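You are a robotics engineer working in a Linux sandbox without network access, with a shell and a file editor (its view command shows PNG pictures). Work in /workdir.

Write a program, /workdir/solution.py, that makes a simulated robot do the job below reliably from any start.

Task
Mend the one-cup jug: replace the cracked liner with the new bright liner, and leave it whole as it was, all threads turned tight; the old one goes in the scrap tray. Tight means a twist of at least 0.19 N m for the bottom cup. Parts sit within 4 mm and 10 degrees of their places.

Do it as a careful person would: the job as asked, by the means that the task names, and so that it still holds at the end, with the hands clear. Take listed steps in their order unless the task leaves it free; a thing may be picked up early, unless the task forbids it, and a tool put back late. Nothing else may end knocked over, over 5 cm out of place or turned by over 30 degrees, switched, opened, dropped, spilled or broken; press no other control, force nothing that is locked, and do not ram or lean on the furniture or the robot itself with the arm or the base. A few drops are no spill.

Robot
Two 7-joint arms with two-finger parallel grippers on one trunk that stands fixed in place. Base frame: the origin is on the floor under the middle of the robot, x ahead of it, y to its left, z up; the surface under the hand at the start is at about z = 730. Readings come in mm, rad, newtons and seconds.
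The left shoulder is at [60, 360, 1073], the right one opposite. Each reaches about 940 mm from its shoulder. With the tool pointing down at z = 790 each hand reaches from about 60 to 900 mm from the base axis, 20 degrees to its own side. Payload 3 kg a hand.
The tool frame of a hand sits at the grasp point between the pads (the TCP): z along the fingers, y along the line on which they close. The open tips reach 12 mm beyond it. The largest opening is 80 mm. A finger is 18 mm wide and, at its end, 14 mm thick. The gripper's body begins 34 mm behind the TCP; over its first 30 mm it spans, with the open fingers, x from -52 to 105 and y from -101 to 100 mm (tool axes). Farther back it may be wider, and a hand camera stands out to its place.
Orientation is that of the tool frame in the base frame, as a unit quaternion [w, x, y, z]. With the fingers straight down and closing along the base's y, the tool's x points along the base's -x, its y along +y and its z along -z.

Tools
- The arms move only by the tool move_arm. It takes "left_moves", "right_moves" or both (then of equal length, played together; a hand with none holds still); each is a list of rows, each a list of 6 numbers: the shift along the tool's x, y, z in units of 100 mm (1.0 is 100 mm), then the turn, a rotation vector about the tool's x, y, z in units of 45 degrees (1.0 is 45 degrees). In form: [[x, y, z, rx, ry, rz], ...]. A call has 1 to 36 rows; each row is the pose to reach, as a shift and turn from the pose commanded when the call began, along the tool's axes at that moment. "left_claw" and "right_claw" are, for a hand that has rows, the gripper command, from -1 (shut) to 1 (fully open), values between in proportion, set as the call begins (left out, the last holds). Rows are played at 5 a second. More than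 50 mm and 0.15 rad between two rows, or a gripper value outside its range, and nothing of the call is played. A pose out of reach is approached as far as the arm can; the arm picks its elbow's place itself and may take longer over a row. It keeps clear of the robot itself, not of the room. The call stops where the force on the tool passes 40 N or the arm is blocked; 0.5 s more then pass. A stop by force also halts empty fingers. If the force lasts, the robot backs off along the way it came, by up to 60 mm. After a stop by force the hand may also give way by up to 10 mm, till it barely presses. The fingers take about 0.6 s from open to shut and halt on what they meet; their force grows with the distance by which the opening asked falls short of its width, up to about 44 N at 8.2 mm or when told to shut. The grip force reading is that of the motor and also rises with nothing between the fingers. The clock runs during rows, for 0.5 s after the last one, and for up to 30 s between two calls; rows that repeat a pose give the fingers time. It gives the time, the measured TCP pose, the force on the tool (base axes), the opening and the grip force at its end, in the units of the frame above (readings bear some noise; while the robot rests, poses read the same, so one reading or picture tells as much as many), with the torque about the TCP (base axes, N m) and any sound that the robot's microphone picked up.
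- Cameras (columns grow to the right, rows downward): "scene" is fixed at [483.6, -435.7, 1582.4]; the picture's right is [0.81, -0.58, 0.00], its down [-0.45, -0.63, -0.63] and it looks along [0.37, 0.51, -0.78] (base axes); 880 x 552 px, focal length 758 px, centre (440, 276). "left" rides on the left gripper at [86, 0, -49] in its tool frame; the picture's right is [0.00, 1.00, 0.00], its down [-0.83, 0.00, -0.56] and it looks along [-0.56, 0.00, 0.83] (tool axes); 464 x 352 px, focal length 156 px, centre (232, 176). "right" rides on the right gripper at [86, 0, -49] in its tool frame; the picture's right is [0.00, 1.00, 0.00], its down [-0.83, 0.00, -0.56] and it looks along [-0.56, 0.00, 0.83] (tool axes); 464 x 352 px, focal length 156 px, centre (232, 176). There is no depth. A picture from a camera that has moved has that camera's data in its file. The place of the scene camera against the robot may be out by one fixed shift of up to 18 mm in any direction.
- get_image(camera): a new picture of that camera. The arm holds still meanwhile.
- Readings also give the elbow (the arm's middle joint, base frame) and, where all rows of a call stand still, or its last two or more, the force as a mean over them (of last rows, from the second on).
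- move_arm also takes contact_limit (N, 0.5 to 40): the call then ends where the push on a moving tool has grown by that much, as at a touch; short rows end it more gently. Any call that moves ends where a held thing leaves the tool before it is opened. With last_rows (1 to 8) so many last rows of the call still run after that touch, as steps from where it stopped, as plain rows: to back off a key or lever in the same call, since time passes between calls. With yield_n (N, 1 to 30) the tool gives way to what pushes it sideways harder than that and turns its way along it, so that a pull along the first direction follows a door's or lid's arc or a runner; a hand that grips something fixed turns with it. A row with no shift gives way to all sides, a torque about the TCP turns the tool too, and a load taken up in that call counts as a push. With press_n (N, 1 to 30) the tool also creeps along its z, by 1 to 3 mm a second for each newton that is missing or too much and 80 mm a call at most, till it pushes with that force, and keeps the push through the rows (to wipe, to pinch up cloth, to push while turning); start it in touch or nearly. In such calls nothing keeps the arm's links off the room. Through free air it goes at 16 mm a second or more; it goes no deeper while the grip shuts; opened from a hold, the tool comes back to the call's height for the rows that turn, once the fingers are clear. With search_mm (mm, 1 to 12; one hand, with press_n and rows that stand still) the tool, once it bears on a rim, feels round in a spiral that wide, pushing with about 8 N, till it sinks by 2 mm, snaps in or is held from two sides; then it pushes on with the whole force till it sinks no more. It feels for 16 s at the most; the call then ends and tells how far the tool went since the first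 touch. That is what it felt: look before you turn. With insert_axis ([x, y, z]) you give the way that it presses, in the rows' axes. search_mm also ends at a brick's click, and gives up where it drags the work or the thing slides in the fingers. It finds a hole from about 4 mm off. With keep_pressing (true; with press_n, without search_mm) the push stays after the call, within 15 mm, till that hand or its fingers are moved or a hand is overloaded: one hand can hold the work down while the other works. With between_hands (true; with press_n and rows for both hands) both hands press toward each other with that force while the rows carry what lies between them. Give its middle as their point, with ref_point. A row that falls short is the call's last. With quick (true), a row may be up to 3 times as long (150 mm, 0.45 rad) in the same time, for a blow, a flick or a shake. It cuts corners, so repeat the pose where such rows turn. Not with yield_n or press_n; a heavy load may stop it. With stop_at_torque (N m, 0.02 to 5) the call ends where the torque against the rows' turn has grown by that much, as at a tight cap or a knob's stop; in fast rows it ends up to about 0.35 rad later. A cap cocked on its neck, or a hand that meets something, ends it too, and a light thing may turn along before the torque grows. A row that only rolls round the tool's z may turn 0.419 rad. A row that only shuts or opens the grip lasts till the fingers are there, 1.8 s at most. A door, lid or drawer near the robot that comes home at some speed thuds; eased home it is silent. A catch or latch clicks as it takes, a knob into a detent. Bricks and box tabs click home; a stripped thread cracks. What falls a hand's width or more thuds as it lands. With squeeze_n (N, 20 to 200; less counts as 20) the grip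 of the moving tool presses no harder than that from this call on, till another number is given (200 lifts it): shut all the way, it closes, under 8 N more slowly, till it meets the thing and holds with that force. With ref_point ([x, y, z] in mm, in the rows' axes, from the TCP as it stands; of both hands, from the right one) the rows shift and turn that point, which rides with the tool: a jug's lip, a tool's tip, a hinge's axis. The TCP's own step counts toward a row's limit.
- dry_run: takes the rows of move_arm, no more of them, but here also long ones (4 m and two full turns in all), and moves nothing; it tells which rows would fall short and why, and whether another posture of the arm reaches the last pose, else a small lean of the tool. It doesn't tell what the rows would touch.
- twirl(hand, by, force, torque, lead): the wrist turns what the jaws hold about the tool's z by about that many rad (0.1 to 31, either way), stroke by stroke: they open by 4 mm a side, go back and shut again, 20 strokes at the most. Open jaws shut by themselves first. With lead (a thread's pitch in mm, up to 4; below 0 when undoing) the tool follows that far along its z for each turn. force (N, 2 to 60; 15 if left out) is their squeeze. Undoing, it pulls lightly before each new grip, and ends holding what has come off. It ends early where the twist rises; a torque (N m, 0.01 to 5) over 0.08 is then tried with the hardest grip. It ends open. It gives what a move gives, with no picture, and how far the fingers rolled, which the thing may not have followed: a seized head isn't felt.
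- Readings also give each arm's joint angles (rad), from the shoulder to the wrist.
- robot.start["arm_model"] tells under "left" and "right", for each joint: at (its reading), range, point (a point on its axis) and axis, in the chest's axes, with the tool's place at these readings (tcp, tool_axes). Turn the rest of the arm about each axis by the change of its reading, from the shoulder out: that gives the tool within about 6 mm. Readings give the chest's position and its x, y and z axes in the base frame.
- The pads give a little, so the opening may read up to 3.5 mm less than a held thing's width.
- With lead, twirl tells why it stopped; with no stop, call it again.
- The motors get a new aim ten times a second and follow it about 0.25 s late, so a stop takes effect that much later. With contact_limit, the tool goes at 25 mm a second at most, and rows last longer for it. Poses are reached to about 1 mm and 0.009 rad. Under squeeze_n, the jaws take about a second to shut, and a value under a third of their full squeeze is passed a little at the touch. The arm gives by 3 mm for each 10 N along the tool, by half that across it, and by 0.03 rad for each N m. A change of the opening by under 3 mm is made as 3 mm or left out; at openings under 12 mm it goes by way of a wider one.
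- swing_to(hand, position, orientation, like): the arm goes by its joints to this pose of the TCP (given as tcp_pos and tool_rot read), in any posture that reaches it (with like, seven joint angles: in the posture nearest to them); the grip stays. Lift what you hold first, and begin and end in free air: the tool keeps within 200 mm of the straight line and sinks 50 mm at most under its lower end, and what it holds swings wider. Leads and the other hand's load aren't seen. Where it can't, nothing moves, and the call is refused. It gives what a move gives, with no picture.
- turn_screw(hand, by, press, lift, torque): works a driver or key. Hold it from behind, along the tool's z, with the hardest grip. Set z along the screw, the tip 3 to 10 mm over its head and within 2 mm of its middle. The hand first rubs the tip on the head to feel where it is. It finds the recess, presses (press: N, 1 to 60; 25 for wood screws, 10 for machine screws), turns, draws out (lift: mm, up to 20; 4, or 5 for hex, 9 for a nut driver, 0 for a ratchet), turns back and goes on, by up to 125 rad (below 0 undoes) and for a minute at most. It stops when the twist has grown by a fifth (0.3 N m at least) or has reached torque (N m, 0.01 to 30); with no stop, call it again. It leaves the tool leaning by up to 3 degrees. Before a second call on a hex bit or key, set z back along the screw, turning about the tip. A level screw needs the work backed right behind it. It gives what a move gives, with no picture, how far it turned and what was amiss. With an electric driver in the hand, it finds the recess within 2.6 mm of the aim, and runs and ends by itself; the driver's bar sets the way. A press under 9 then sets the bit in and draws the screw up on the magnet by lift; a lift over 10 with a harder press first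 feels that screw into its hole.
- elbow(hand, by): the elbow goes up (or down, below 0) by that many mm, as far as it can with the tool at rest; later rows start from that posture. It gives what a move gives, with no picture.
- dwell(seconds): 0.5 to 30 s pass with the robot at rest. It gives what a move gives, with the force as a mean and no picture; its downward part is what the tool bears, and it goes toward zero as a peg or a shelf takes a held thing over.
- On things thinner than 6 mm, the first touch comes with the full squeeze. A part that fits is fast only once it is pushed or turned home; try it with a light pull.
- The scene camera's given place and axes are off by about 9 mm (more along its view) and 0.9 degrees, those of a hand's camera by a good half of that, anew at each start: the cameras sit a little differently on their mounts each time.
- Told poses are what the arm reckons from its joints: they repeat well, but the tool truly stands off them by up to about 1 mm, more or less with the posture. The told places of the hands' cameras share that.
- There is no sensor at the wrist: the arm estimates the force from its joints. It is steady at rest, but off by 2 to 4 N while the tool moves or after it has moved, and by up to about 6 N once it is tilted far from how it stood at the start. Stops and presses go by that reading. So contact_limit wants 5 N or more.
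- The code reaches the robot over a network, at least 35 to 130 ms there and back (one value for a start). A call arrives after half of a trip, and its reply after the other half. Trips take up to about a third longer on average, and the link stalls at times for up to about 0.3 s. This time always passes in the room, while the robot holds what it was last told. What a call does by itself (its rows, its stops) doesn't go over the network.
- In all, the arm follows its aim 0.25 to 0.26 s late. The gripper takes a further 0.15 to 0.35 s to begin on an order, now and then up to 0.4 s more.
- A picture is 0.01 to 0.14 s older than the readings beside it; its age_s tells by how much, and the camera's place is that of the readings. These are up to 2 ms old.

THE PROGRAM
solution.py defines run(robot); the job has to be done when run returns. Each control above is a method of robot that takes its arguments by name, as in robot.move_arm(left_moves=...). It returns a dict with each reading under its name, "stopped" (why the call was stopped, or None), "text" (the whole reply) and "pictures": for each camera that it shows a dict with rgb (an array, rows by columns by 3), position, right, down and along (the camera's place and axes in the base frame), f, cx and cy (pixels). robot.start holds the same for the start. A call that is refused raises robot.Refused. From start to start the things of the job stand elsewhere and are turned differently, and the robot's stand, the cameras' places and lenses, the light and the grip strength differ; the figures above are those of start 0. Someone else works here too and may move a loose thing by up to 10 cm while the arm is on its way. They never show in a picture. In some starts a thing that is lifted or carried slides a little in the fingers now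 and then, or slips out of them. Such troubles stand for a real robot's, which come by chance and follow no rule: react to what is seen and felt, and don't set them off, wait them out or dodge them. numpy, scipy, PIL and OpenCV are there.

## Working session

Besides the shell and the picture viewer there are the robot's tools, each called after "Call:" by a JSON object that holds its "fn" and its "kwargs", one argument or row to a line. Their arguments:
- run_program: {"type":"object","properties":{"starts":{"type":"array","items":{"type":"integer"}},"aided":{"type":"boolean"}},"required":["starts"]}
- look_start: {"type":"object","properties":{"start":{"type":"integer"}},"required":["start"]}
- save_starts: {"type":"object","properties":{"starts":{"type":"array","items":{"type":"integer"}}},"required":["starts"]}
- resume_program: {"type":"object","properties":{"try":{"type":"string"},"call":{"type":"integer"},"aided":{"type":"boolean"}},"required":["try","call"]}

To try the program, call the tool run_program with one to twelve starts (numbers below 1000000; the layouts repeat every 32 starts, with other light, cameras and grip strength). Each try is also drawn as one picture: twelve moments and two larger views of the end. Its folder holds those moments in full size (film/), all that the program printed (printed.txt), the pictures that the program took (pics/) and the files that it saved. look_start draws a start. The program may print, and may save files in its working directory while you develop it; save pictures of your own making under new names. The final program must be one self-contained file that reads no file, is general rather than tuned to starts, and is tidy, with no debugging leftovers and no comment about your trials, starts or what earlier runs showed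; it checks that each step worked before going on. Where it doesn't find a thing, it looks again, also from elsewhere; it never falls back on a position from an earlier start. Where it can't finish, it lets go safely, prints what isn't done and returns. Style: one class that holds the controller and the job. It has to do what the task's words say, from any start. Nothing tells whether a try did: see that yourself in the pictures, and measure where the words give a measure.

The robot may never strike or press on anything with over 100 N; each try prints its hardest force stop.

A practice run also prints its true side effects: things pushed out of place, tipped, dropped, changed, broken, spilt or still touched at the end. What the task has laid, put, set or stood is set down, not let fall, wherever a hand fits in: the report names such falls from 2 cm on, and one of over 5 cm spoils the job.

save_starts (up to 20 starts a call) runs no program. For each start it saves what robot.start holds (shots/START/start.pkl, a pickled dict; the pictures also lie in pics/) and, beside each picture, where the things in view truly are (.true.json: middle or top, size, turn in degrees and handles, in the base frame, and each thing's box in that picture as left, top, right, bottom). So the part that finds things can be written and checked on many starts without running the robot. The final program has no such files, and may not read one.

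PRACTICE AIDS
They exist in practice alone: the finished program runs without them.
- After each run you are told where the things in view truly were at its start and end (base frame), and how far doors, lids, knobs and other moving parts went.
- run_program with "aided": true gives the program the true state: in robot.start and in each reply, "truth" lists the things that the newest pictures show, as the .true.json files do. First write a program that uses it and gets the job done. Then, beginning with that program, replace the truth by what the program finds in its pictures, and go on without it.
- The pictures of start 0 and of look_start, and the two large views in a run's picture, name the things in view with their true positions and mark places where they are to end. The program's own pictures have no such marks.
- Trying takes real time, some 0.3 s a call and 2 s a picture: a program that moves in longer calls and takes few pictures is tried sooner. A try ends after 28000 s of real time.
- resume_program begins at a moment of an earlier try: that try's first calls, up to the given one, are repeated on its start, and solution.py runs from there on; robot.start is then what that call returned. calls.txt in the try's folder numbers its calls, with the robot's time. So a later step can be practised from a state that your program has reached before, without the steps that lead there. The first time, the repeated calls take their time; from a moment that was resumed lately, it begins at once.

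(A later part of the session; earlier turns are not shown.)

View /workdir/runs/061_start300/film.png

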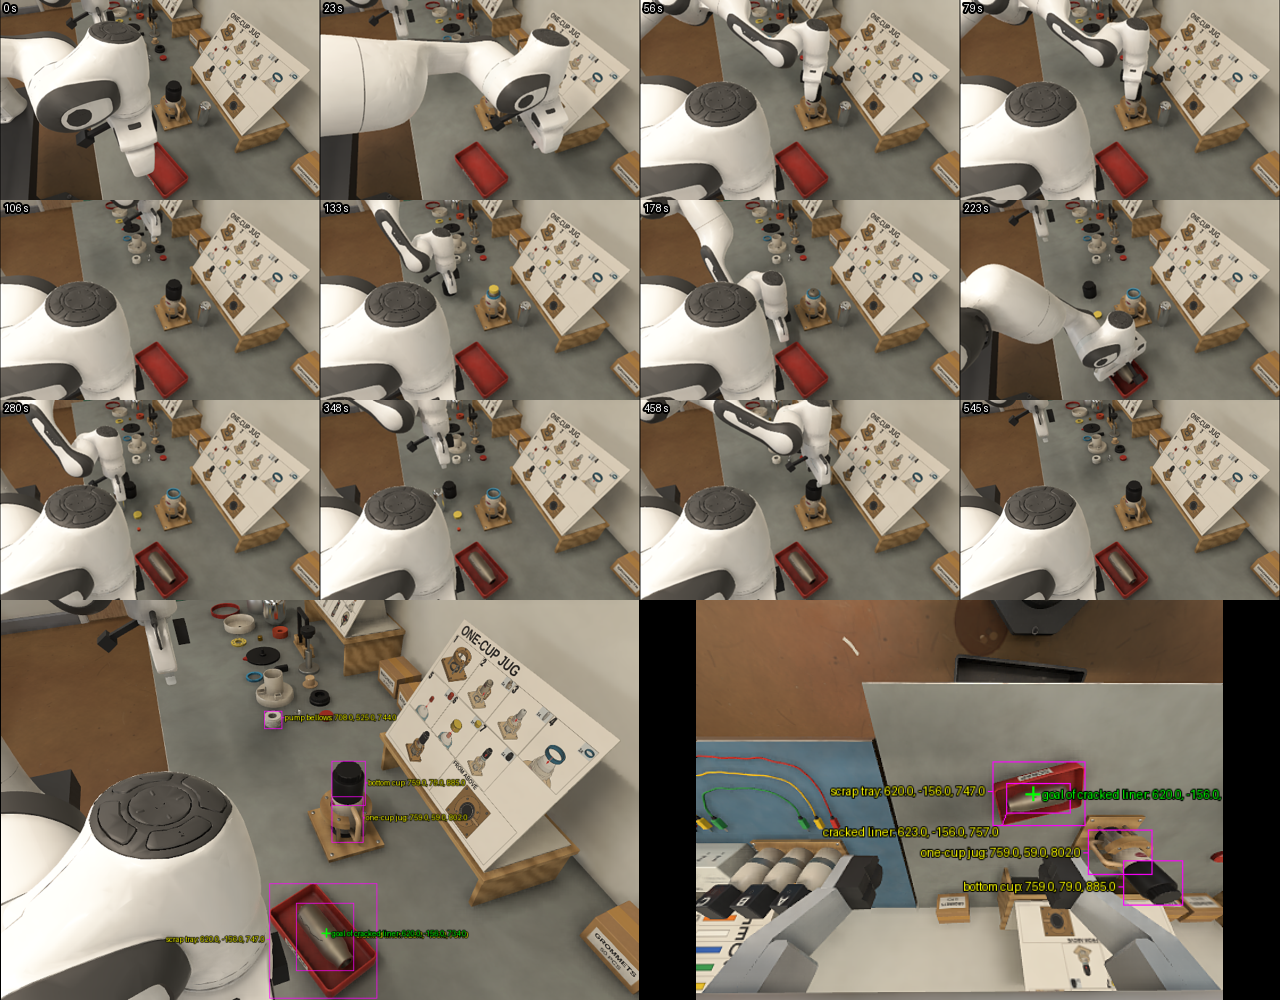

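View /workdir/runs/061_start302/film.png

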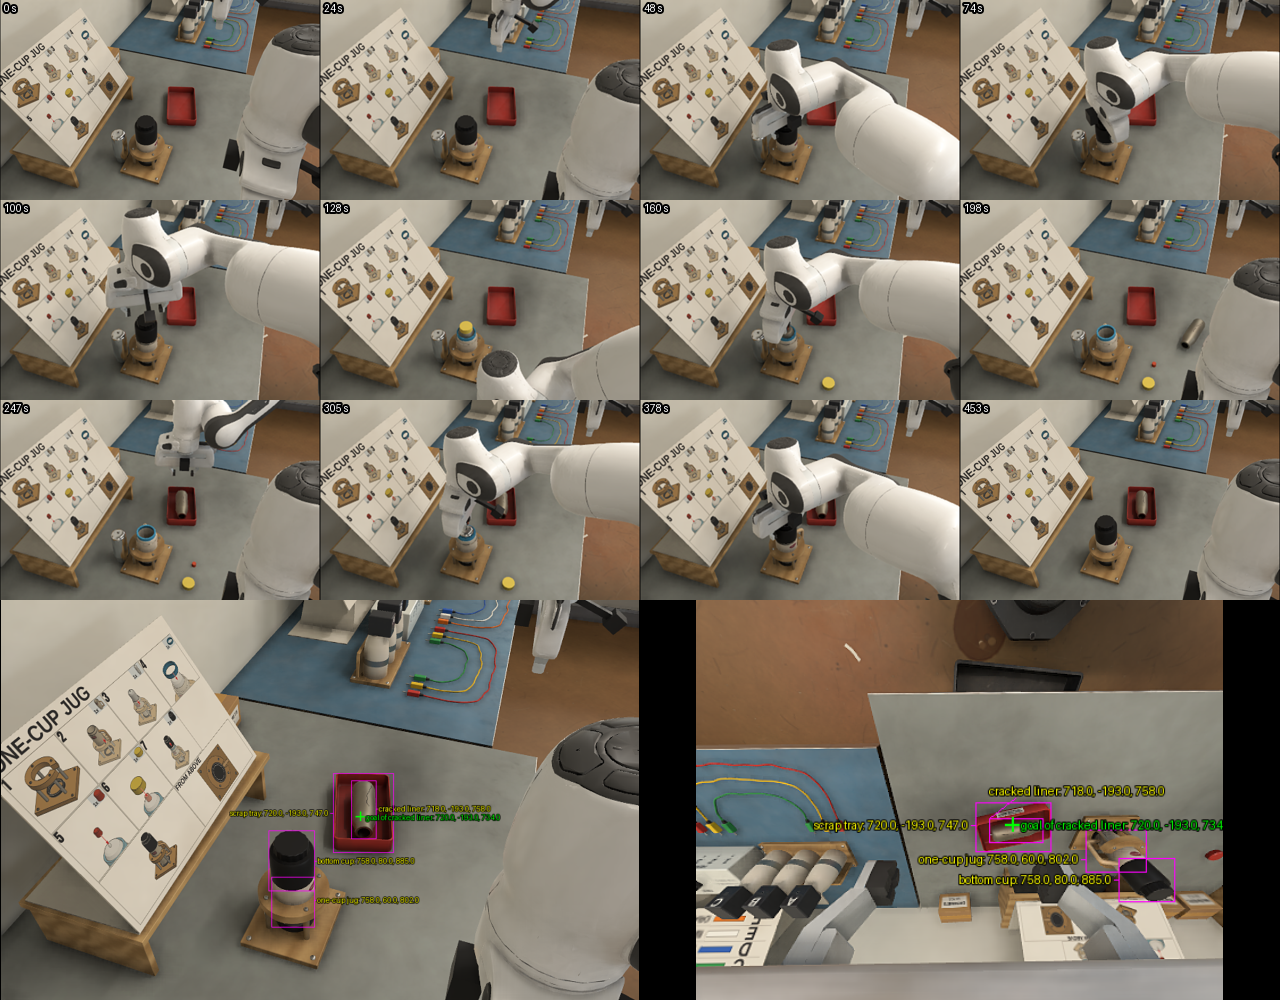

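View /workdir/runs/061_start309/film.png

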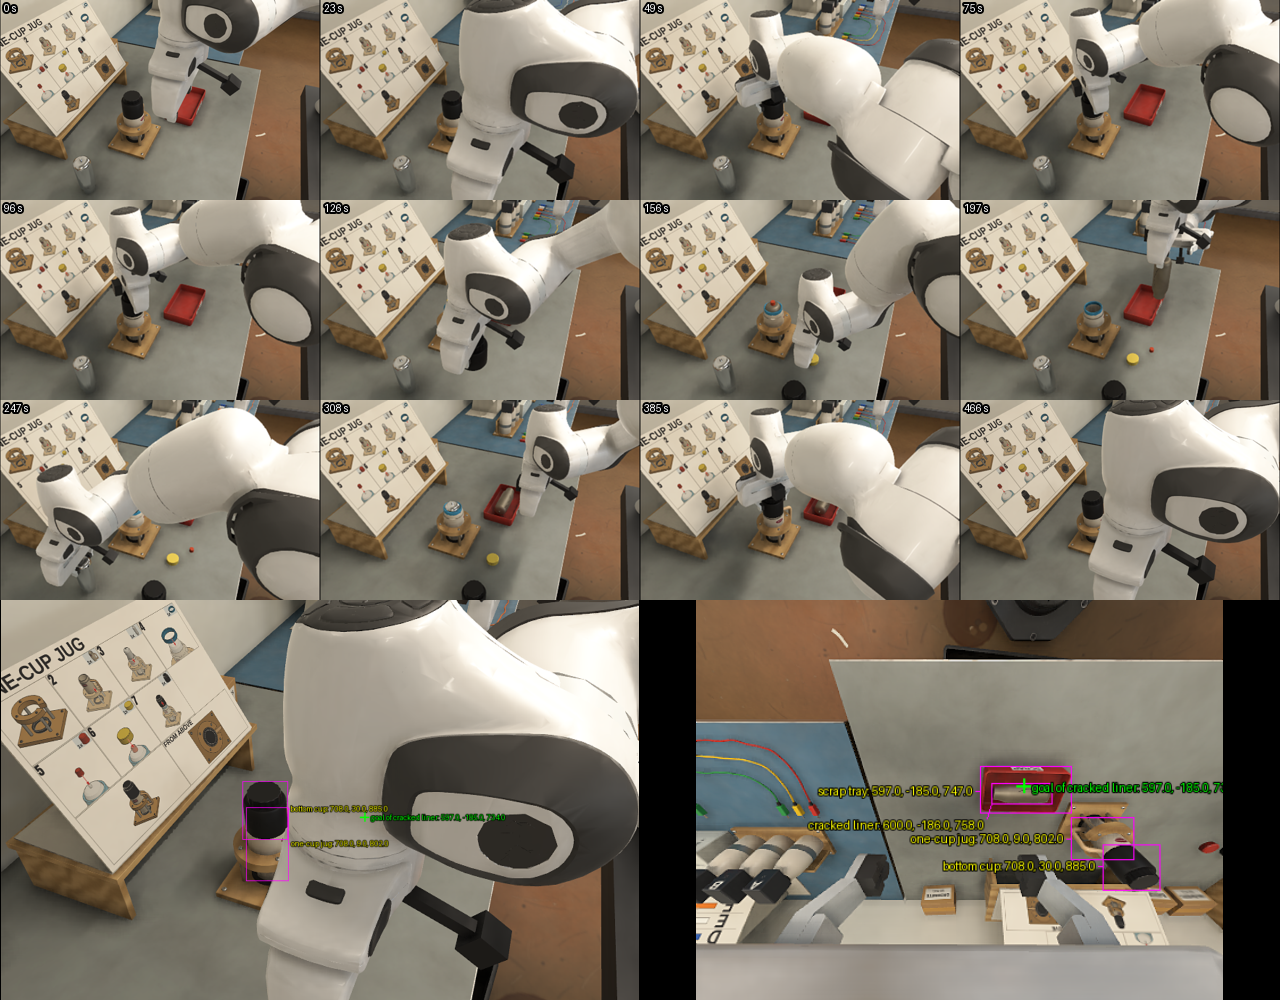

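```bash
cd /workdir && for s in 300 301 302 309; do echo $s; ls runs/061_start$s/pics/*.png | sed 's/.*\///' | tr '\n' ' '; echo; done; tail -30 runs/061_start301/calls.txt | cut -c1-200
```

```text
300
000_left.png 000_right.png 000_scene.png 003_left.png 006_left.png 008_left.png 011_left.png 013_left.png 016_left.png 020_right.png 022_right.png 024_right.png 027_right.png 029_right.png 032_right.png 070_left.png 073_left.png 075_left.png 077_left.png 080_left.png 082_left.png 084_left.png 086_left.png 089_left.png 091_left.png 093_left.png 095_left.png 099_left.png 105_left.png 109_left.png 120_left.png 128_left.png 137_left.png 145_left.png 154_left.png 173_right.png 181_right.png 183_right.png 187_left.png 189_left.png 191_left.png 196_left.png 221_left.png 230_left.png 238_left.png 240_left.png 243_right.png 245_right.png 249_left.png 251_left.png 253_left.png 255_left.png 257_left.png 259_left.png 261_left.png 263_left.png 265_left.png 270_left.png 277_left.png 279_left.png 282_right.png 285_right.png 288_left.png 290_left.png 292_left.png 294_left.png 296_left.png 298_left.png 300_left.png 302_left.png 305_left.png 309_left.png 316_left.png 326_left.png 328_left.png 332_left.png 340_left.png 347_left.png 351_left.png 359_left.png 366_left.png 370_left.png 378_left.png 388_left.png 433_left.png 435_left.png 
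301
000_left.png 000_right.png 000_scene.png 003_left.png 006_left.png 008_left.png 011_left.png 013_left.png 016_left.png 020_right.png 022_right.png 024_right.png 027_right.png 029_right.png 032_right.png 070_left.png 073_left.png 075_left.png 077_left.png 081_left.png 087_left.png 091_left.png 102_left.png 111_left.png 120_left.png 128_left.png 137_left.png 157_right.png 167_left.png 169_left.png 171_left.png 173_left.png 175_left.png 179_left.png 187_left.png 197_left.png 199_left.png 203_left.png 211_left.png 219_left.png 223_left.png 231_left.png 238_left.png 243_left.png 250_left.png 261_left.png 306_left.png 308_left.png 
302
000_left.png 000_right.png 000_scene.png 004_left.png 006_left.png 008_left.png 011_left.png 013_left.png 016_left.png 020_right.png 022_right.png 024_right.png 027_right.png 029_right.png 032_right.png 070_left.png 073_left.png 075_left.png 077_left.png 080_left.png 082_left.png 085_left.png 091_left.png 096_left.png 106_left.png 115_left.png 124_left.png 132_left.png 141_left.png 149_left.png 152_left.png 155_right.png 157_right.png 161_left.png 163_left.png 165_left.png 167_left.png 169_left.png 172_left.png 174_left.png 176_left.png 181_right.png 187_right.png 195_right.png 203_right.png 205_right.png 208_left.png 211_left.png 213_left.png 216_left.png 223_left.png 234_left.png 236_left.png 240_left.png 247_left.png 255_left.png 259_left.png 267_left.png 274_left.png 279_left.png 286_left.png 297_left.png 342_left.png 344_left.png 
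309
000_left.png 000_right.png 000_scene.png 003_left.png 006_left.png 008_left.png 011_left.png 013_left.png 016_left.png 020_right.png 022_right.png 024_right.png 027_right.png 029_right.png 032_right.png 071_left.png 074_left.png 076_left.png 078_left.png 081_left.png 083_left.png 086_left.png 092_left.png 097_left.png 107_left.png 116_left.png 125_left.png 133_left.png 142_left.png 161_right.png 169_right.png 171_right.png 175_left.png 177_left.png 179_left.png 183_left.png 191_left.png 201_left.png 203_left.png 207_left.png 212_right.png 214_right.png 217_left.png 219_left.png 221_left.png 223_left.png 226_left.png 228_left.png 230_left.png 234_left.png 242_left.png 249_left.png 253_left.png 261_left.png 269_left.png 273_left.png 280_left.png 291_left.png 336_left.png 338_left.png 
239 381.1 s move_arm
240 382.7 s move_arm
241 386.1 s move_arm
242 387.1 s move_arm
243 389.0 s move_arm
244 392.3 s move_arm
245 393.9 s move_arm
246 395.8 s move_arm
247 396.8 s move_arm
248 398.8 s move_arm
249 400.0 s move_arm
250 401.5 s move_arm
251 402.3 s move_arm
252 403.3 s move_arm
253 405.2 s move_arm
254 406.3 s move_arm
255 407.9 s move_arm
256 408.6 s move_arm
257 409.6 s move_arm
258 411.8 s move_arm
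259 412.9 s move_arm
260 414.5 s move_arm
261 416.6 s move_arm
262 418.4 s move_arm
263 420.0 s move_arm
264 421.3 s move_arm
265 421.5 s get_image
266 426.7 s move_arm
267 426.8 s get_image
268 430.0 s move_arm
```

```bash
cd /workdir && cat > dev/inside.py <<'E'
import sys,cv2,numpy as np,glob
rows=[]
for run in sys.argv[1:]:
    fs=sorted(glob.glob(f'runs/{run}/pics/*_left.png')); t=[]
    for k in (-9,-6,-1):
        im=cv2.imread(fs[k])[110:270,152:312]; t.append(im)
    im=np.hstack(t).copy(); cv2.putText(im,run[4:],(4,14),0,0.5,(0,255,255)); rows.append(im)
while len(rows)%3: rows.append(rows[0]*0)
cv2.imwrite('/tmp/m.png',np.vstack([np.hstack(rows[i:i+3]) for i in range(0,len(rows),3)]))
E
python3 dev/inside.py $(cd runs; ls -d 061_*)
```

```text
(no output)
```

View /tmp/m.png

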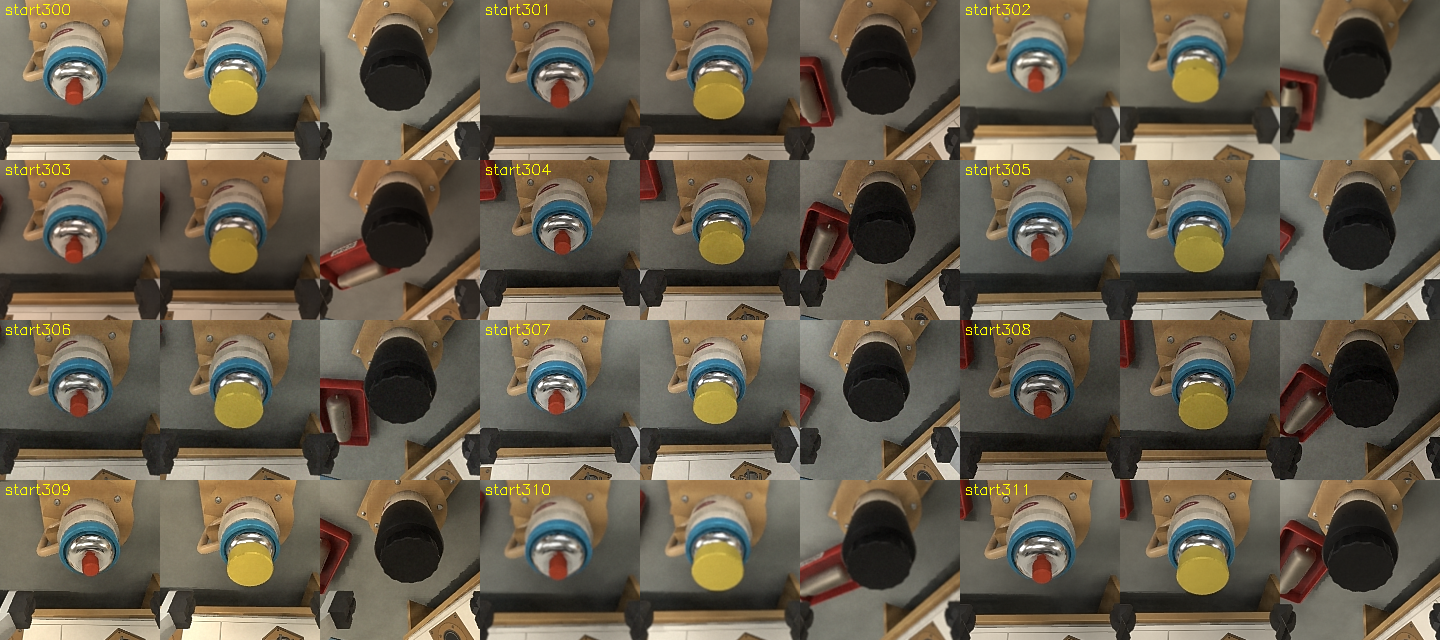

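Call:
{"fn": "run_program", "kwargs": {
  "starts": [312,313,314,315,316,317,318,319,320,321,322,323],
  "aided": false
}}

```text
start 312: the program ran to its end; ended at 443 s after 283 calls; force stops 0; side effects: none; picture: runs/062_start312/film.png
truly, at the start (base frame, mm): one-cup jug middle [708.0, -41.0, 802.0], turned -90.0 degrees; bright liner middle [770.0, 168.0, 799.0], turned -170.0 degrees; bottom cup middle [708.0, -20.0, 885.0], turned -90.0 degrees; scrap top [611.0, -282.0, 734.0], turned -70.0 degrees; scrap tray middle [611.0, -282.0, 747.0], turned -70.0 degrees
truly, at the end (base frame, mm): one-cup jug middle [708.0, -42.0, 802.0], turned -90.0 degrees; bottom cup middle [708.0, -21.0, 885.0], turned -89.0 degrees; cracked liner middle [616.0, -285.0, 758.0], turned 20.0 degrees; scrap top [611.0, -282.0, 734.0], turned -70.0 degrees; scrap tray middle [611.0, -282.0, 747.0], turned -70.0 degrees
The jug is mended.

start 313: the program ran to its end; ended at 486 s after 307 calls; force stops 0; side effects: none; picture: runs/062_start313/film.png
truly, at the start (base frame, mm): one-cup jug middle [708.0, 10.0, 802.0], turned -90.0 degrees; bright liner middle [812.0, 47.0, 799.0], turned -57.0 degrees; bottom cup middle [708.0, 30.0, 885.0], turned -90.0 degrees; scrap top [562.0, -104.0, 734.0], turned -76.0 degrees; scrap tray middle [562.0, -104.0, 747.0], turned -76.0 degrees; pump bellows middle [658.0, 475.0, 744.0], turned -90.0 degrees; pump spring middle [733.0, 470.0, 743.0], turned -90.0 degrees
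truly, at the end (base frame, mm): one-cup jug middle [709.0, 8.0, 802.0], turned -90.0 degrees; bottom cup middle [709.0, 29.0, 885.0], turned -88.0 degrees; cracked liner middle [567.0, -104.0, 758.0], turned 14.0 degrees; scrap top [562.0, -104.0, 734.0], turned -76.0 degrees; pump bellows middle [658.0, 475.0, 744.0], turned -90.0 degrees; scrap tray middle [562.0, -104.0, 747.0], turned -76.0 degrees; pump spring middle [733.0, 470.0, 743.0], turned -90.0 degrees
Setback: the old liner slipped out of the fingers.
The jug is mended.

start 314: the program ran to its end; ended at 438 s after 271 calls; force stops 0; side effects: none; picture: runs/062_start314/film.png
truly, at the start (base frame, mm): one-cup jug middle [708.0, 10.0, 802.0], turned -90.0 degrees; bright liner middle [778.0, 160.0, 799.0], turned -55.0 degrees; bottom cup middle [708.0, 30.0, 885.0], turned -90.0 degrees; scrap top [670.0, -175.0, 734.0], turned -79.0 degrees; scrap tray middle [670.0, -175.0, 747.0], turned -79.0 degrees
truly, at the end (base frame, mm): one-cup jug middle [709.0, 9.0, 802.0], turned -90.0 degrees; bottom cup middle [709.0, 30.0, 885.0], turned -88.0 degrees; cracked liner middle [673.0, -179.0, 758.0], turned 11.0 degrees; scrap top [670.0, -175.0, 734.0], turned -79.0 degrees; scrap tray middle [670.0, -175.0, 747.0], turned -79.0 degrees
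The jug is mended.

start 315: the program ran to its end; ended at 441 s after 268 calls; force stops 0; side effects: none; picture: runs/062_start315/film.png
truly, at the start (base frame, mm): one-cup jug middle [708.0, 109.0, 802.0], turned -90.0 degrees; bright liner middle [657.0, 242.0, 799.0], turned -146.0 degrees; bottom cup middle [708.0, 130.0, 885.0], turned -90.0 degrees; scrap top [669.0, -75.0, 734.0], turned -129.0 degrees; scrap tray middle [669.0, -75.0, 747.0], turned -129.0 degrees
truly, at the end (base frame, mm): one-cup jug middle [708.0, 109.0, 802.0], turned -90.0 degrees; bottom cup middle [708.0, 129.0, 885.0], turned -88.0 degrees; cracked liner middle [661.0, -72.0, 758.0], turned -40.0 degrees; scrap top [669.0, -75.0, 734.0], turned -129.0 degrees
The jug is mended.

start 316: the program ran to its end; ended at 479 s after 310 calls; force stops 0; side effects: none; picture: runs/062_start316/film.png
truly, at the start (base frame, mm): one-cup jug middle [758.0, 59.0, 802.0], turned -90.0 degrees; bright liner middle [856.0, 246.0, 799.0], turned 99.0 degrees; bottom cup middle [758.0, 80.0, 885.0], turned -90.0 degrees; scrap top [816.0, -189.0, 734.0], turned -105.0 degrees; scrap tray middle [816.0, -189.0, 747.0], turned -105.0 degrees
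truly, at the end (base frame, mm): one-cup jug middle [759.0, 58.0, 802.0], turned -90.0 degrees; bottom cup middle [758.0, 79.0, 885.0], turned -87.0 degrees; cracked liner middle [832.0, -196.0, 757.0], turned -22.0 degrees; scrap top [811.0, -187.0, 734.0], turned -105.0 degrees; pump bellows middle [708.0, 525.0, 744.0], turned -90.0 degrees
Setback: the new liner slipped out of the fingers.
The jug is mended.

start 317: the program ran to its end; ended at 443 s after 271 calls; force stops 0; side effects: none; picture: runs/062_start317/film.png
truly, at the start (base frame, mm): one-cup jug middle [758.0, 60.0, 802.0], turned -90.0 degrees; bright liner middle [842.0, 222.0, 799.0], turned 61.0 degrees; bottom cup middle [758.0, 80.0, 885.0], turned -90.0 degrees; scrap top [735.0, -148.0, 734.0], turned -94.0 degrees; scrap tray middle [735.0, -148.0, 747.0], turned -94.0 degrees; pump bellows middle [708.0, 525.0, 744.0], turned -90.0 degrees; pump spring middle [783.0, 520.0, 743.0], turned -90.0 degrees
truly, at the end (base frame, mm): one-cup jug middle [759.0, 58.0, 802.0], turned -90.0 degrees; bottom cup middle [759.0, 79.0, 885.0], turned -89.0 degrees; cracked liner middle [736.0, -149.0, 757.0], turned -4.0 degrees; scrap top [735.0, -148.0, 734.0], turned -94.0 degrees; pump bellows middle [708.0, 525.0, 744.0], turned -90.0 degrees
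The jug is mended.

start 318: the program ran to its end; ended at 475 s after 300 calls; force stops 0; side effects: none; picture: runs/062_start318/film.png
truly, at the start (base frame, mm): one-cup jug middle [708.0, 110.0, 802.0], turned -90.0 degrees; bright liner middle [766.0, 282.0, 799.0], turned 176.0 degrees; bottom cup middle [708.0, 130.0, 885.0], turned -90.0 degrees; scrap top [785.0, -137.0, 734.0], turned -64.0 degrees; scrap tray middle [785.0, -137.0, 747.0], turned -64.0 degrees; pump bellows middle [658.0, 575.0, 744.0], turned -90.0 degrees; pump spring middle [733.0, 570.0, 743.0], turned -90.0 degrees
truly, at the end (base frame, mm): one-cup jug middle [709.0, 108.0, 802.0], turned -89.0 degrees; bottom cup middle [708.0, 129.0, 885.0], turned -91.0 degrees; cracked liner middle [797.0, -133.0, 757.0], turned 25.0 degrees; scrap top [781.0, -139.0, 734.0], turned -64.0 degrees; pump bellows middle [658.0, 575.0, 744.0], turned -90.0 degrees
Setback: the cup slipped out of the fingers.
The jug is mended.

start 319: the program ran to its end; ended at 506 s after 322 calls; force stops 0; side effects: none; picture: runs/062_start319/film.png
truly, at the start (base frame, mm): one-cup jug middle [808.0, 109.0, 802.0], turned -90.0 degrees; bright liner middle [708.0, 73.0, 799.0], turned -150.0 degrees; bottom cup middle [808.0, 130.0, 885.0], turned -90.0 degrees; scrap top [813.0, -114.0, 734.0], turned -121.0 degrees; scrap tray middle [813.0, -114.0, 747.0], turned -121.0 degrees
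truly, at the end (base frame, mm): one-cup jug middle [809.0, 109.0, 802.0], turned -90.0 degrees; bottom cup middle [809.0, 129.0, 885.0], turned -89.0 degrees; cracked liner middle [817.0, -115.0, 757.0], turned -31.0 degrees; scrap top [813.0, -114.0, 734.0], turned -121.0 degrees
Setback: the pad slipped out of the fingers.
Setback: the cup is not where it was.
The jug is mended.

start 320: the program ran to its end; ended at 431 s after 268 calls; force stops 0; side effects: none; picture: runs/062_start320/film.png
truly, at the start (base frame, mm): one-cup jug middle [758.0, 59.0, 802.0], turned -90.0 degrees; bright liner middle [651.0, 187.0, 799.0], turned -21.0 degrees; bottom cup middle [758.0, 80.0, 885.0], turned -90.0 degrees; scrap top [793.0, -166.0, 734.0], turned -73.0 degrees
truly, at the end (base frame, mm): one-cup jug middle [759.0, 58.0, 802.0], turned -90.0 degrees; bottom cup middle [759.0, 79.0, 885.0], turned -89.0 degrees; cracked liner middle [797.0, -166.0, 758.0], turned 16.0 degrees; scrap top [793.0, -166.0, 734.0], turned -73.0 degrees
The jug is mended.

start 321: the program ran to its end; ended at 433 s after 271 calls; force stops 0; side effects: none; picture: runs/062_start321/film.png
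truly, at the start (base frame, mm): one-cup jug middle [708.0, 10.0, 802.0], turned -90.0 degrees; bright liner middle [672.0, 218.0, 799.0], turned -151.0 degrees; bottom cup middle [708.0, 30.0, 885.0], turned -90.0 degrees; scrap top [738.0, -228.0, 734.0], turned -108.0 degrees; pump bellows middle [658.0, 475.0, 744.0], turned -90.0 degrees; pump spring middle [733.0, 470.0, 743.0], turned -90.0 degrees; press cap middle [813.0, 450.0, 737.0], turned -90.0 degrees; pump collar middle [823.0, 540.0, 741.0], turned -90.0 degrees
truly, at the end (base frame, mm): one-cup jug middle [709.0, 9.0, 802.0], turned -88.0 degrees; bottom cup middle [708.0, 29.0, 885.0], turned -86.0 degrees; cracked liner middle [731.0, -225.0, 758.0], turned -18.0 degrees; scrap top [738.0, -228.0, 734.0], turned -108.0 degrees; pump bellows middle [658.0, 475.0, 744.0], turned -90.0 degrees; pump spring middle [733.0, 470.0, 743.0], turned -90.0 degrees; scrap tray middle [738.0, -228.0, 747.0], turned -108.0 degrees
The jug is mended.

start 322: the program ran to its end; ended at 431 s after 272 calls; force stops 0; side effects: none; picture: runs/062_start322/film.png
truly, at the start (base frame, mm): one-cup jug middle [758.0, 59.0, 802.0], turned -90.0 degrees; bright liner middle [659.0, 64.0, 799.0], turned -125.0 degrees; bottom cup middle [758.0, 80.0, 885.0], turned -90.0 degrees; scrap top [683.0, -136.0, 734.0], turned -125.0 degrees; scrap tray middle [683.0, -136.0, 747.0], turned -125.0 degrees; pump bellows middle [708.0, 525.0, 744.0], turned -90.0 degrees
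truly, at the end (base frame, mm): one-cup jug middle [758.0, 58.0, 802.0], turned -90.0 degrees; bottom cup middle [758.0, 79.0, 885.0], turned -89.0 degrees; cracked liner middle [681.0, -134.0, 758.0], turned -35.0 degrees; scrap top [683.0, -136.0, 734.0], turned -125.0 degrees; scrap tray middle [683.0, -136.0, 747.0], turned -125.0 degrees; pump bellows middle [708.0, 525.0, 744.0], turned -90.0 degrees
The jug is mended.

start 323: the program ran to its end; ended at 455 s after 283 calls; force stops 0; side effects: none; picture: runs/062_start323/film.png
truly, at the start (base frame, mm): one-cup jug middle [758.0, 59.0, 802.0], turned -90.0 degrees; bright liner middle [582.0, 145.0, 799.0], turned 23.0 degrees; bottom cup middle [758.0, 80.0, 885.0], turned -90.0 degrees; scrap top [826.0, -202.0, 734.0], turned -71.0 degrees; pump bellows middle [708.0, 525.0, 744.0], turned -90.0 degrees
truly, at the end (base frame, mm): one-cup jug middle [758.0, 59.0, 802.0], turned -90.0 degrees; bottom cup middle [758.0, 79.0, 885.0], turned -86.0 degrees; cracked liner middle [844.0, -199.0, 757.0], turned 18.0 degrees; scrap top [822.0, -205.0, 734.0], turned -72.0 degrees; pump bellows middle [708.0, 525.0, 744.0], turned -90.0 degrees
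The jug is mended.
```

Call:
{"fn": "run_program", "kwargs": {
  "starts": [324,325,326,327,328,329,330,331,332,333,334,335],
  "aided": false
}}

```text
start 324: the program ran to its end; ended at 437 s after 278 calls; force stops 0; side effects: none; picture: runs/063_start324/film.png
truly, at the start (base frame, mm): one-cup jug middle [758.0, 110.0, 802.0], turned -90.0 degrees; bright liner middle [692.0, 276.0, 799.0], turned -22.0 degrees; bottom cup middle [758.0, 130.0, 885.0], turned -90.0 degrees; scrap top [701.0, -105.0, 734.0], turned -104.0 degrees; scrap tray middle [701.0, -105.0, 747.0], turned -104.0 degrees
truly, at the end (base frame, mm): one-cup jug middle [758.0, 108.0, 802.0], turned -90.0 degrees; bottom cup middle [758.0, 129.0, 885.0], turned -87.0 degrees; cracked liner middle [705.0, -106.0, 757.0], turned -13.0 degrees; scrap top [701.0, -105.0, 734.0], turned -104.0 degrees
The jug is mended.

start 325: the program ran to its end; ended at 550 s after 370 calls; force stops 0; side effects: none; picture: runs/063_start325/film.png
truly, at the start (base frame, mm): one-cup jug middle [708.0, 10.0, 802.0], turned -90.0 degrees; bright liner middle [728.0, 177.0, 799.0], turned -113.0 degrees; bottom cup middle [708.0, 30.0, 885.0], turned -90.0 degrees; scrap top [793.0, -203.0, 734.0], turned -84.0 degrees; pump bellows middle [658.0, 475.0, 744.0], turned -90.0 degrees; pump spring middle [733.0, 470.0, 743.0], turned -90.0 degrees
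truly, at the end (base frame, mm): one-cup jug middle [709.0, 9.0, 802.0], turned -89.0 degrees; bottom cup middle [709.0, 29.0, 885.0], turned -85.0 degrees; cracked liner middle [777.0, -203.0, 758.0], turned -173.0 degrees; scrap top [789.0, -204.0, 734.0], turned -84.0 degrees; pump bellows middle [658.0, 475.0, 744.0], turned -90.0 degrees; pump spring middle [733.0, 470.0, 743.0], turned -90.0 degrees
Setback: the cup slipped out of the fingers.
Setback: the new liner slipped out of the fingers.
Setback: the new liner slipped out of the fingers.
The jug is mended.

start 326: the program ran to its end; ended at 425 s after 272 calls; force stops 0; side effects: none; picture: runs/063_start326/film.png
truly, at the start (base frame, mm): one-cup jug middle [758.0, 160.0, 802.0], turned -90.0 degrees; bright liner middle [751.0, 320.0, 799.0], turned 67.0 degrees; bottom cup middle [758.0, 180.0, 885.0], turned -90.0 degrees; scrap top [780.0, -55.0, 734.0], turned -115.0 degrees; pump bellows middle [708.0, 625.0, 744.0], turned -90.0 degrees; scrap tray middle [780.0, -55.0, 747.0], turned -115.0 degrees
truly, at the end (base frame, mm): one-cup jug middle [759.0, 159.0, 802.0], turned -90.0 degrees; bottom cup middle [759.0, 180.0, 885.0], turned -86.0 degrees; cracked liner middle [773.0, -51.0, 758.0], turned -25.0 degrees
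The jug is mended.

start 327: the program ran to its end; ended at 435 s after 275 calls; force stops 0; side effects: none; picture: runs/063_start327/film.png
truly, at the start (base frame, mm): one-cup jug middle [758.0, 9.0, 802.0], turned -90.0 degrees; bright liner middle [788.0, 197.0, 799.0], turned -34.0 degrees; bottom cup middle [758.0, 30.0, 885.0], turned -90.0 degrees; scrap top [804.0, -252.0, 734.0], turned -120.0 degrees
truly, at the end (base frame, mm): one-cup jug middle [759.0, 9.0, 802.0], turned -90.0 degrees; bottom cup middle [759.0, 29.0, 885.0], turned -88.0 degrees; cracked liner middle [792.0, -243.0, 758.0], turned -31.0 degrees
The jug is mended.

start 328: the program ran to its end; ended at 456 s after 324 calls; force stops 0; side effects: none; picture: runs/063_start328/film.png
truly, at the start (base frame, mm): one-cup jug middle [708.0, 60.0, 802.0], turned -90.0 degrees; bright liner middle [722.0, 255.0, 799.0], turned -106.0 degrees; bottom cup middle [708.0, 80.0, 885.0], turned -90.0 degrees; scrap top [774.0, -150.0, 734.0], turned -76.0 degrees
truly, at the end (base frame, mm): one-cup jug middle [717.0, 62.0, 802.0], turned -63.0 degrees; bright liner middle [708.0, 82.0, 823.0], turned -106.0 degrees; centring ring middle [708.0, 81.0, 868.0], turned -58.0 degrees; pressure pad middle [709.0, 81.0, 892.0], turned -55.0 degrees; bottom cup middle [556.0, 450.0, 764.0], turned -119.0 degrees; cracked liner middle [789.0, -146.0, 757.0], turned 12.0 degrees; scrap top [768.0, -152.0, 734.0], turned -76.0 degrees; pump bellows middle [658.0, 525.0, 744.0], turned -90.0 degrees; pump spring middle [733.0, 520.0, 743.0], turned -90.0 degrees
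Setback: the cup slipped out of the fingers.
Stopped: the cup is nowhere to be seen. Not done: put the jug together, tighten the cup.

start 329: the program ran to its end; ended at 433 s after 272 calls; force stops 0; side effects: none; picture: runs/063_start329/film.png
truly, at the start (base frame, mm): one-cup jug middle [758.0, 59.0, 802.0], turned -90.0 degrees; bright liner middle [829.0, 299.0, 799.0], turned -83.0 degrees; bottom cup middle [758.0, 80.0, 885.0], turned -90.0 degrees; scrap top [647.0, -170.0, 734.0], turned -121.0 degrees; scrap tray middle [647.0, -170.0, 747.0], turned -121.0 degrees
truly, at the end (base frame, mm): one-cup jug middle [759.0, 58.0, 802.0], turned -90.0 degrees; bottom cup middle [759.0, 79.0, 885.0], turned -89.0 degrees; cracked liner middle [640.0, -168.0, 758.0], turned -32.0 degrees; scrap tray middle [647.0, -170.0, 747.0], turned -121.0 degrees; pump bellows middle [708.0, 525.0, 744.0], turned -90.0 degrees
The jug is mended.

start 330: the program ran to its end; ended at 438 s after 269 calls; force stops 0; side effects: none; picture: runs/063_start330/film.png
truly, at the start (base frame, mm): one-cup jug middle [708.0, 110.0, 802.0], turned -90.0 degrees; bright liner middle [725.0, 274.0, 799.0], turned -92.0 degrees; bottom cup middle [708.0, 130.0, 885.0], turned -90.0 degrees; scrap top [664.0, -108.0, 734.0], turned -108.0 degrees; scrap tray middle [664.0, -108.0, 747.0], turned -108.0 degrees
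truly, at the end (base frame, mm): one-cup jug middle [709.0, 108.0, 802.0], turned -90.0 degrees; bottom cup middle [709.0, 129.0, 885.0], turned -86.0 degrees; cracked liner middle [670.0, -107.0, 757.0], turned -18.0 degrees; scrap top [664.0, -108.0, 734.0], turned -108.0 degrees; scrap tray middle [664.0, -108.0, 747.0], turned -108.0 degrees
The jug is mended.

start 331: the program ran to its end; ended at 481 s after 312 calls; force stops 0; side effects: none; picture: runs/063_start331/film.png
truly, at the start (base frame, mm): one-cup jug middle [708.0, 109.0, 802.0], turned -90.0 degrees; bright liner middle [665.0, 284.0, 799.0], turned -60.0 degrees; bottom cup middle [708.0, 130.0, 885.0], turned -90.0 degrees; scrap top [715.0, -98.0, 734.0], turned -96.0 degrees; scrap tray middle [715.0, -98.0, 747.0], turned -96.0 degrees; leaflet middle [970.0, 76.0, 973.0], turned -92.0 degrees; pump bellows middle [658.0, 575.0, 744.0], turned -90.0 degrees
truly, at the end (base frame, mm): one-cup jug middle [708.0, 109.0, 802.0], turned -90.0 degrees; bottom cup middle [708.0, 129.0, 885.0], turned -85.0 degrees; cracked liner middle [719.0, -99.0, 758.0], turned -6.0 degrees; scrap top [715.0, -98.0, 734.0], turned -96.0 degrees
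Setback: the cup slipped out of the fingers.
Setback: the pad slipped out of the fingers.
The jug is mended.

start 332: the program ran to its end; ended at 480 s after 295 calls; force stops 0; side effects: none; picture: runs/063_start332/film.png
truly, at the start (base frame, mm): one-cup jug middle [758.0, 60.0, 802.0], turned -90.0 degrees; bright liner middle [861.0, -8.0, 799.0], turned 165.0 degrees; bottom cup middle [758.0, 80.0, 885.0], turned -90.0 degrees; scrap top [620.0, -156.0, 734.0], turned -72.0 degrees; scrap tray middle [620.0, -156.0, 747.0], turned -72.0 degrees
truly, at the end (base frame, mm): one-cup jug middle [758.0, 59.0, 802.0], turned -90.0 degrees; bottom cup middle [758.0, 79.0, 885.0], turned -86.0 degrees; cracked liner middle [624.0, -154.0, 757.0], turned 19.0 degrees; scrap top [620.0, -156.0, 734.0], turned -72.0 degrees; scrap tray middle [620.0, -156.0, 747.0], turned -72.0 degrees
The jug is mended.

start 333: the program ran to its end; ended at 445 s after 270 calls; force stops 0; side effects: none; picture: runs/063_start333/film.png
truly, at the start (base frame, mm): one-cup jug middle [808.0, 110.0, 802.0], turned -90.0 degrees; bright liner middle [769.0, 236.0, 799.0], turned 156.0 degrees; bottom cup middle [808.0, 130.0, 885.0], turned -90.0 degrees; scrap top [742.0, -104.0, 734.0], turned -59.0 degrees; scrap tray middle [742.0, -104.0, 747.0], turned -59.0 degrees
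truly, at the end (base frame, mm): one-cup jug middle [809.0, 109.0, 802.0], turned -91.0 degrees; bottom cup middle [809.0, 130.0, 885.0], turned -87.0 degrees; cracked liner middle [737.0, -108.0, 758.0], turned 31.0 degrees; scrap top [742.0, -104.0, 734.0], turned -59.0 degrees
The jug is mended.

start 334: the program ran to its end; ended at 426 s after 270 calls; force stops 0; side effects: none; picture: runs/063_start334/film.png
truly, at the start (base frame, mm): one-cup jug middle [758.0, 60.0, 802.0], turned -90.0 degrees; bright liner middle [841.0, 102.0, 799.0], turned -19.0 degrees; bottom cup middle [758.0, 80.0, 885.0], turned -90.0 degrees; scrap top [720.0, -193.0, 734.0], turned -74.0 degrees; scrap tray middle [720.0, -193.0, 747.0], turned -74.0 degrees
truly, at the end (base frame, mm): one-cup jug middle [759.0, 59.0, 802.0], turned -90.0 degrees; bottom cup middle [759.0, 79.0, 885.0], turned -89.0 degrees; cracked liner middle [723.0, -192.0, 758.0], turned 16.0 degrees; scrap top [720.0, -193.0, 734.0], turned -74.0 degrees; scrap tray middle [720.0, -193.0, 747.0], turned -74.0 degrees
The jug is mended.

start 335: the program ran to its end; ended at 434 s after 268 calls; force stops 0; side effects: none; picture: runs/063_start335/film.png
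truly, at the start (base frame, mm): one-cup jug middle [708.0, 109.0, 802.0], turned -90.0 degrees; bright liner middle [710.0, 287.0, 799.0], turned 34.0 degrees; bottom cup middle [708.0, 130.0, 885.0], turned -90.0 degrees; scrap top [724.0, -102.0, 734.0], turned -122.0 degrees; scrap tray middle [724.0, -102.0, 747.0], turned -122.0 degrees
truly, at the end (base frame, mm): one-cup jug middle [708.0, 108.0, 802.0], turned -90.0 degrees; bottom cup middle [708.0, 129.0, 885.0], turned -88.0 degrees; cracked liner middle [749.0, -115.0, 757.0], turned -32.0 degrees; scrap top [724.0, -102.0, 734.0], turned -122.0 degrees; pump bellows middle [658.0, 575.0, 744.0], turned -90.0 degrees
The jug is mended.
```

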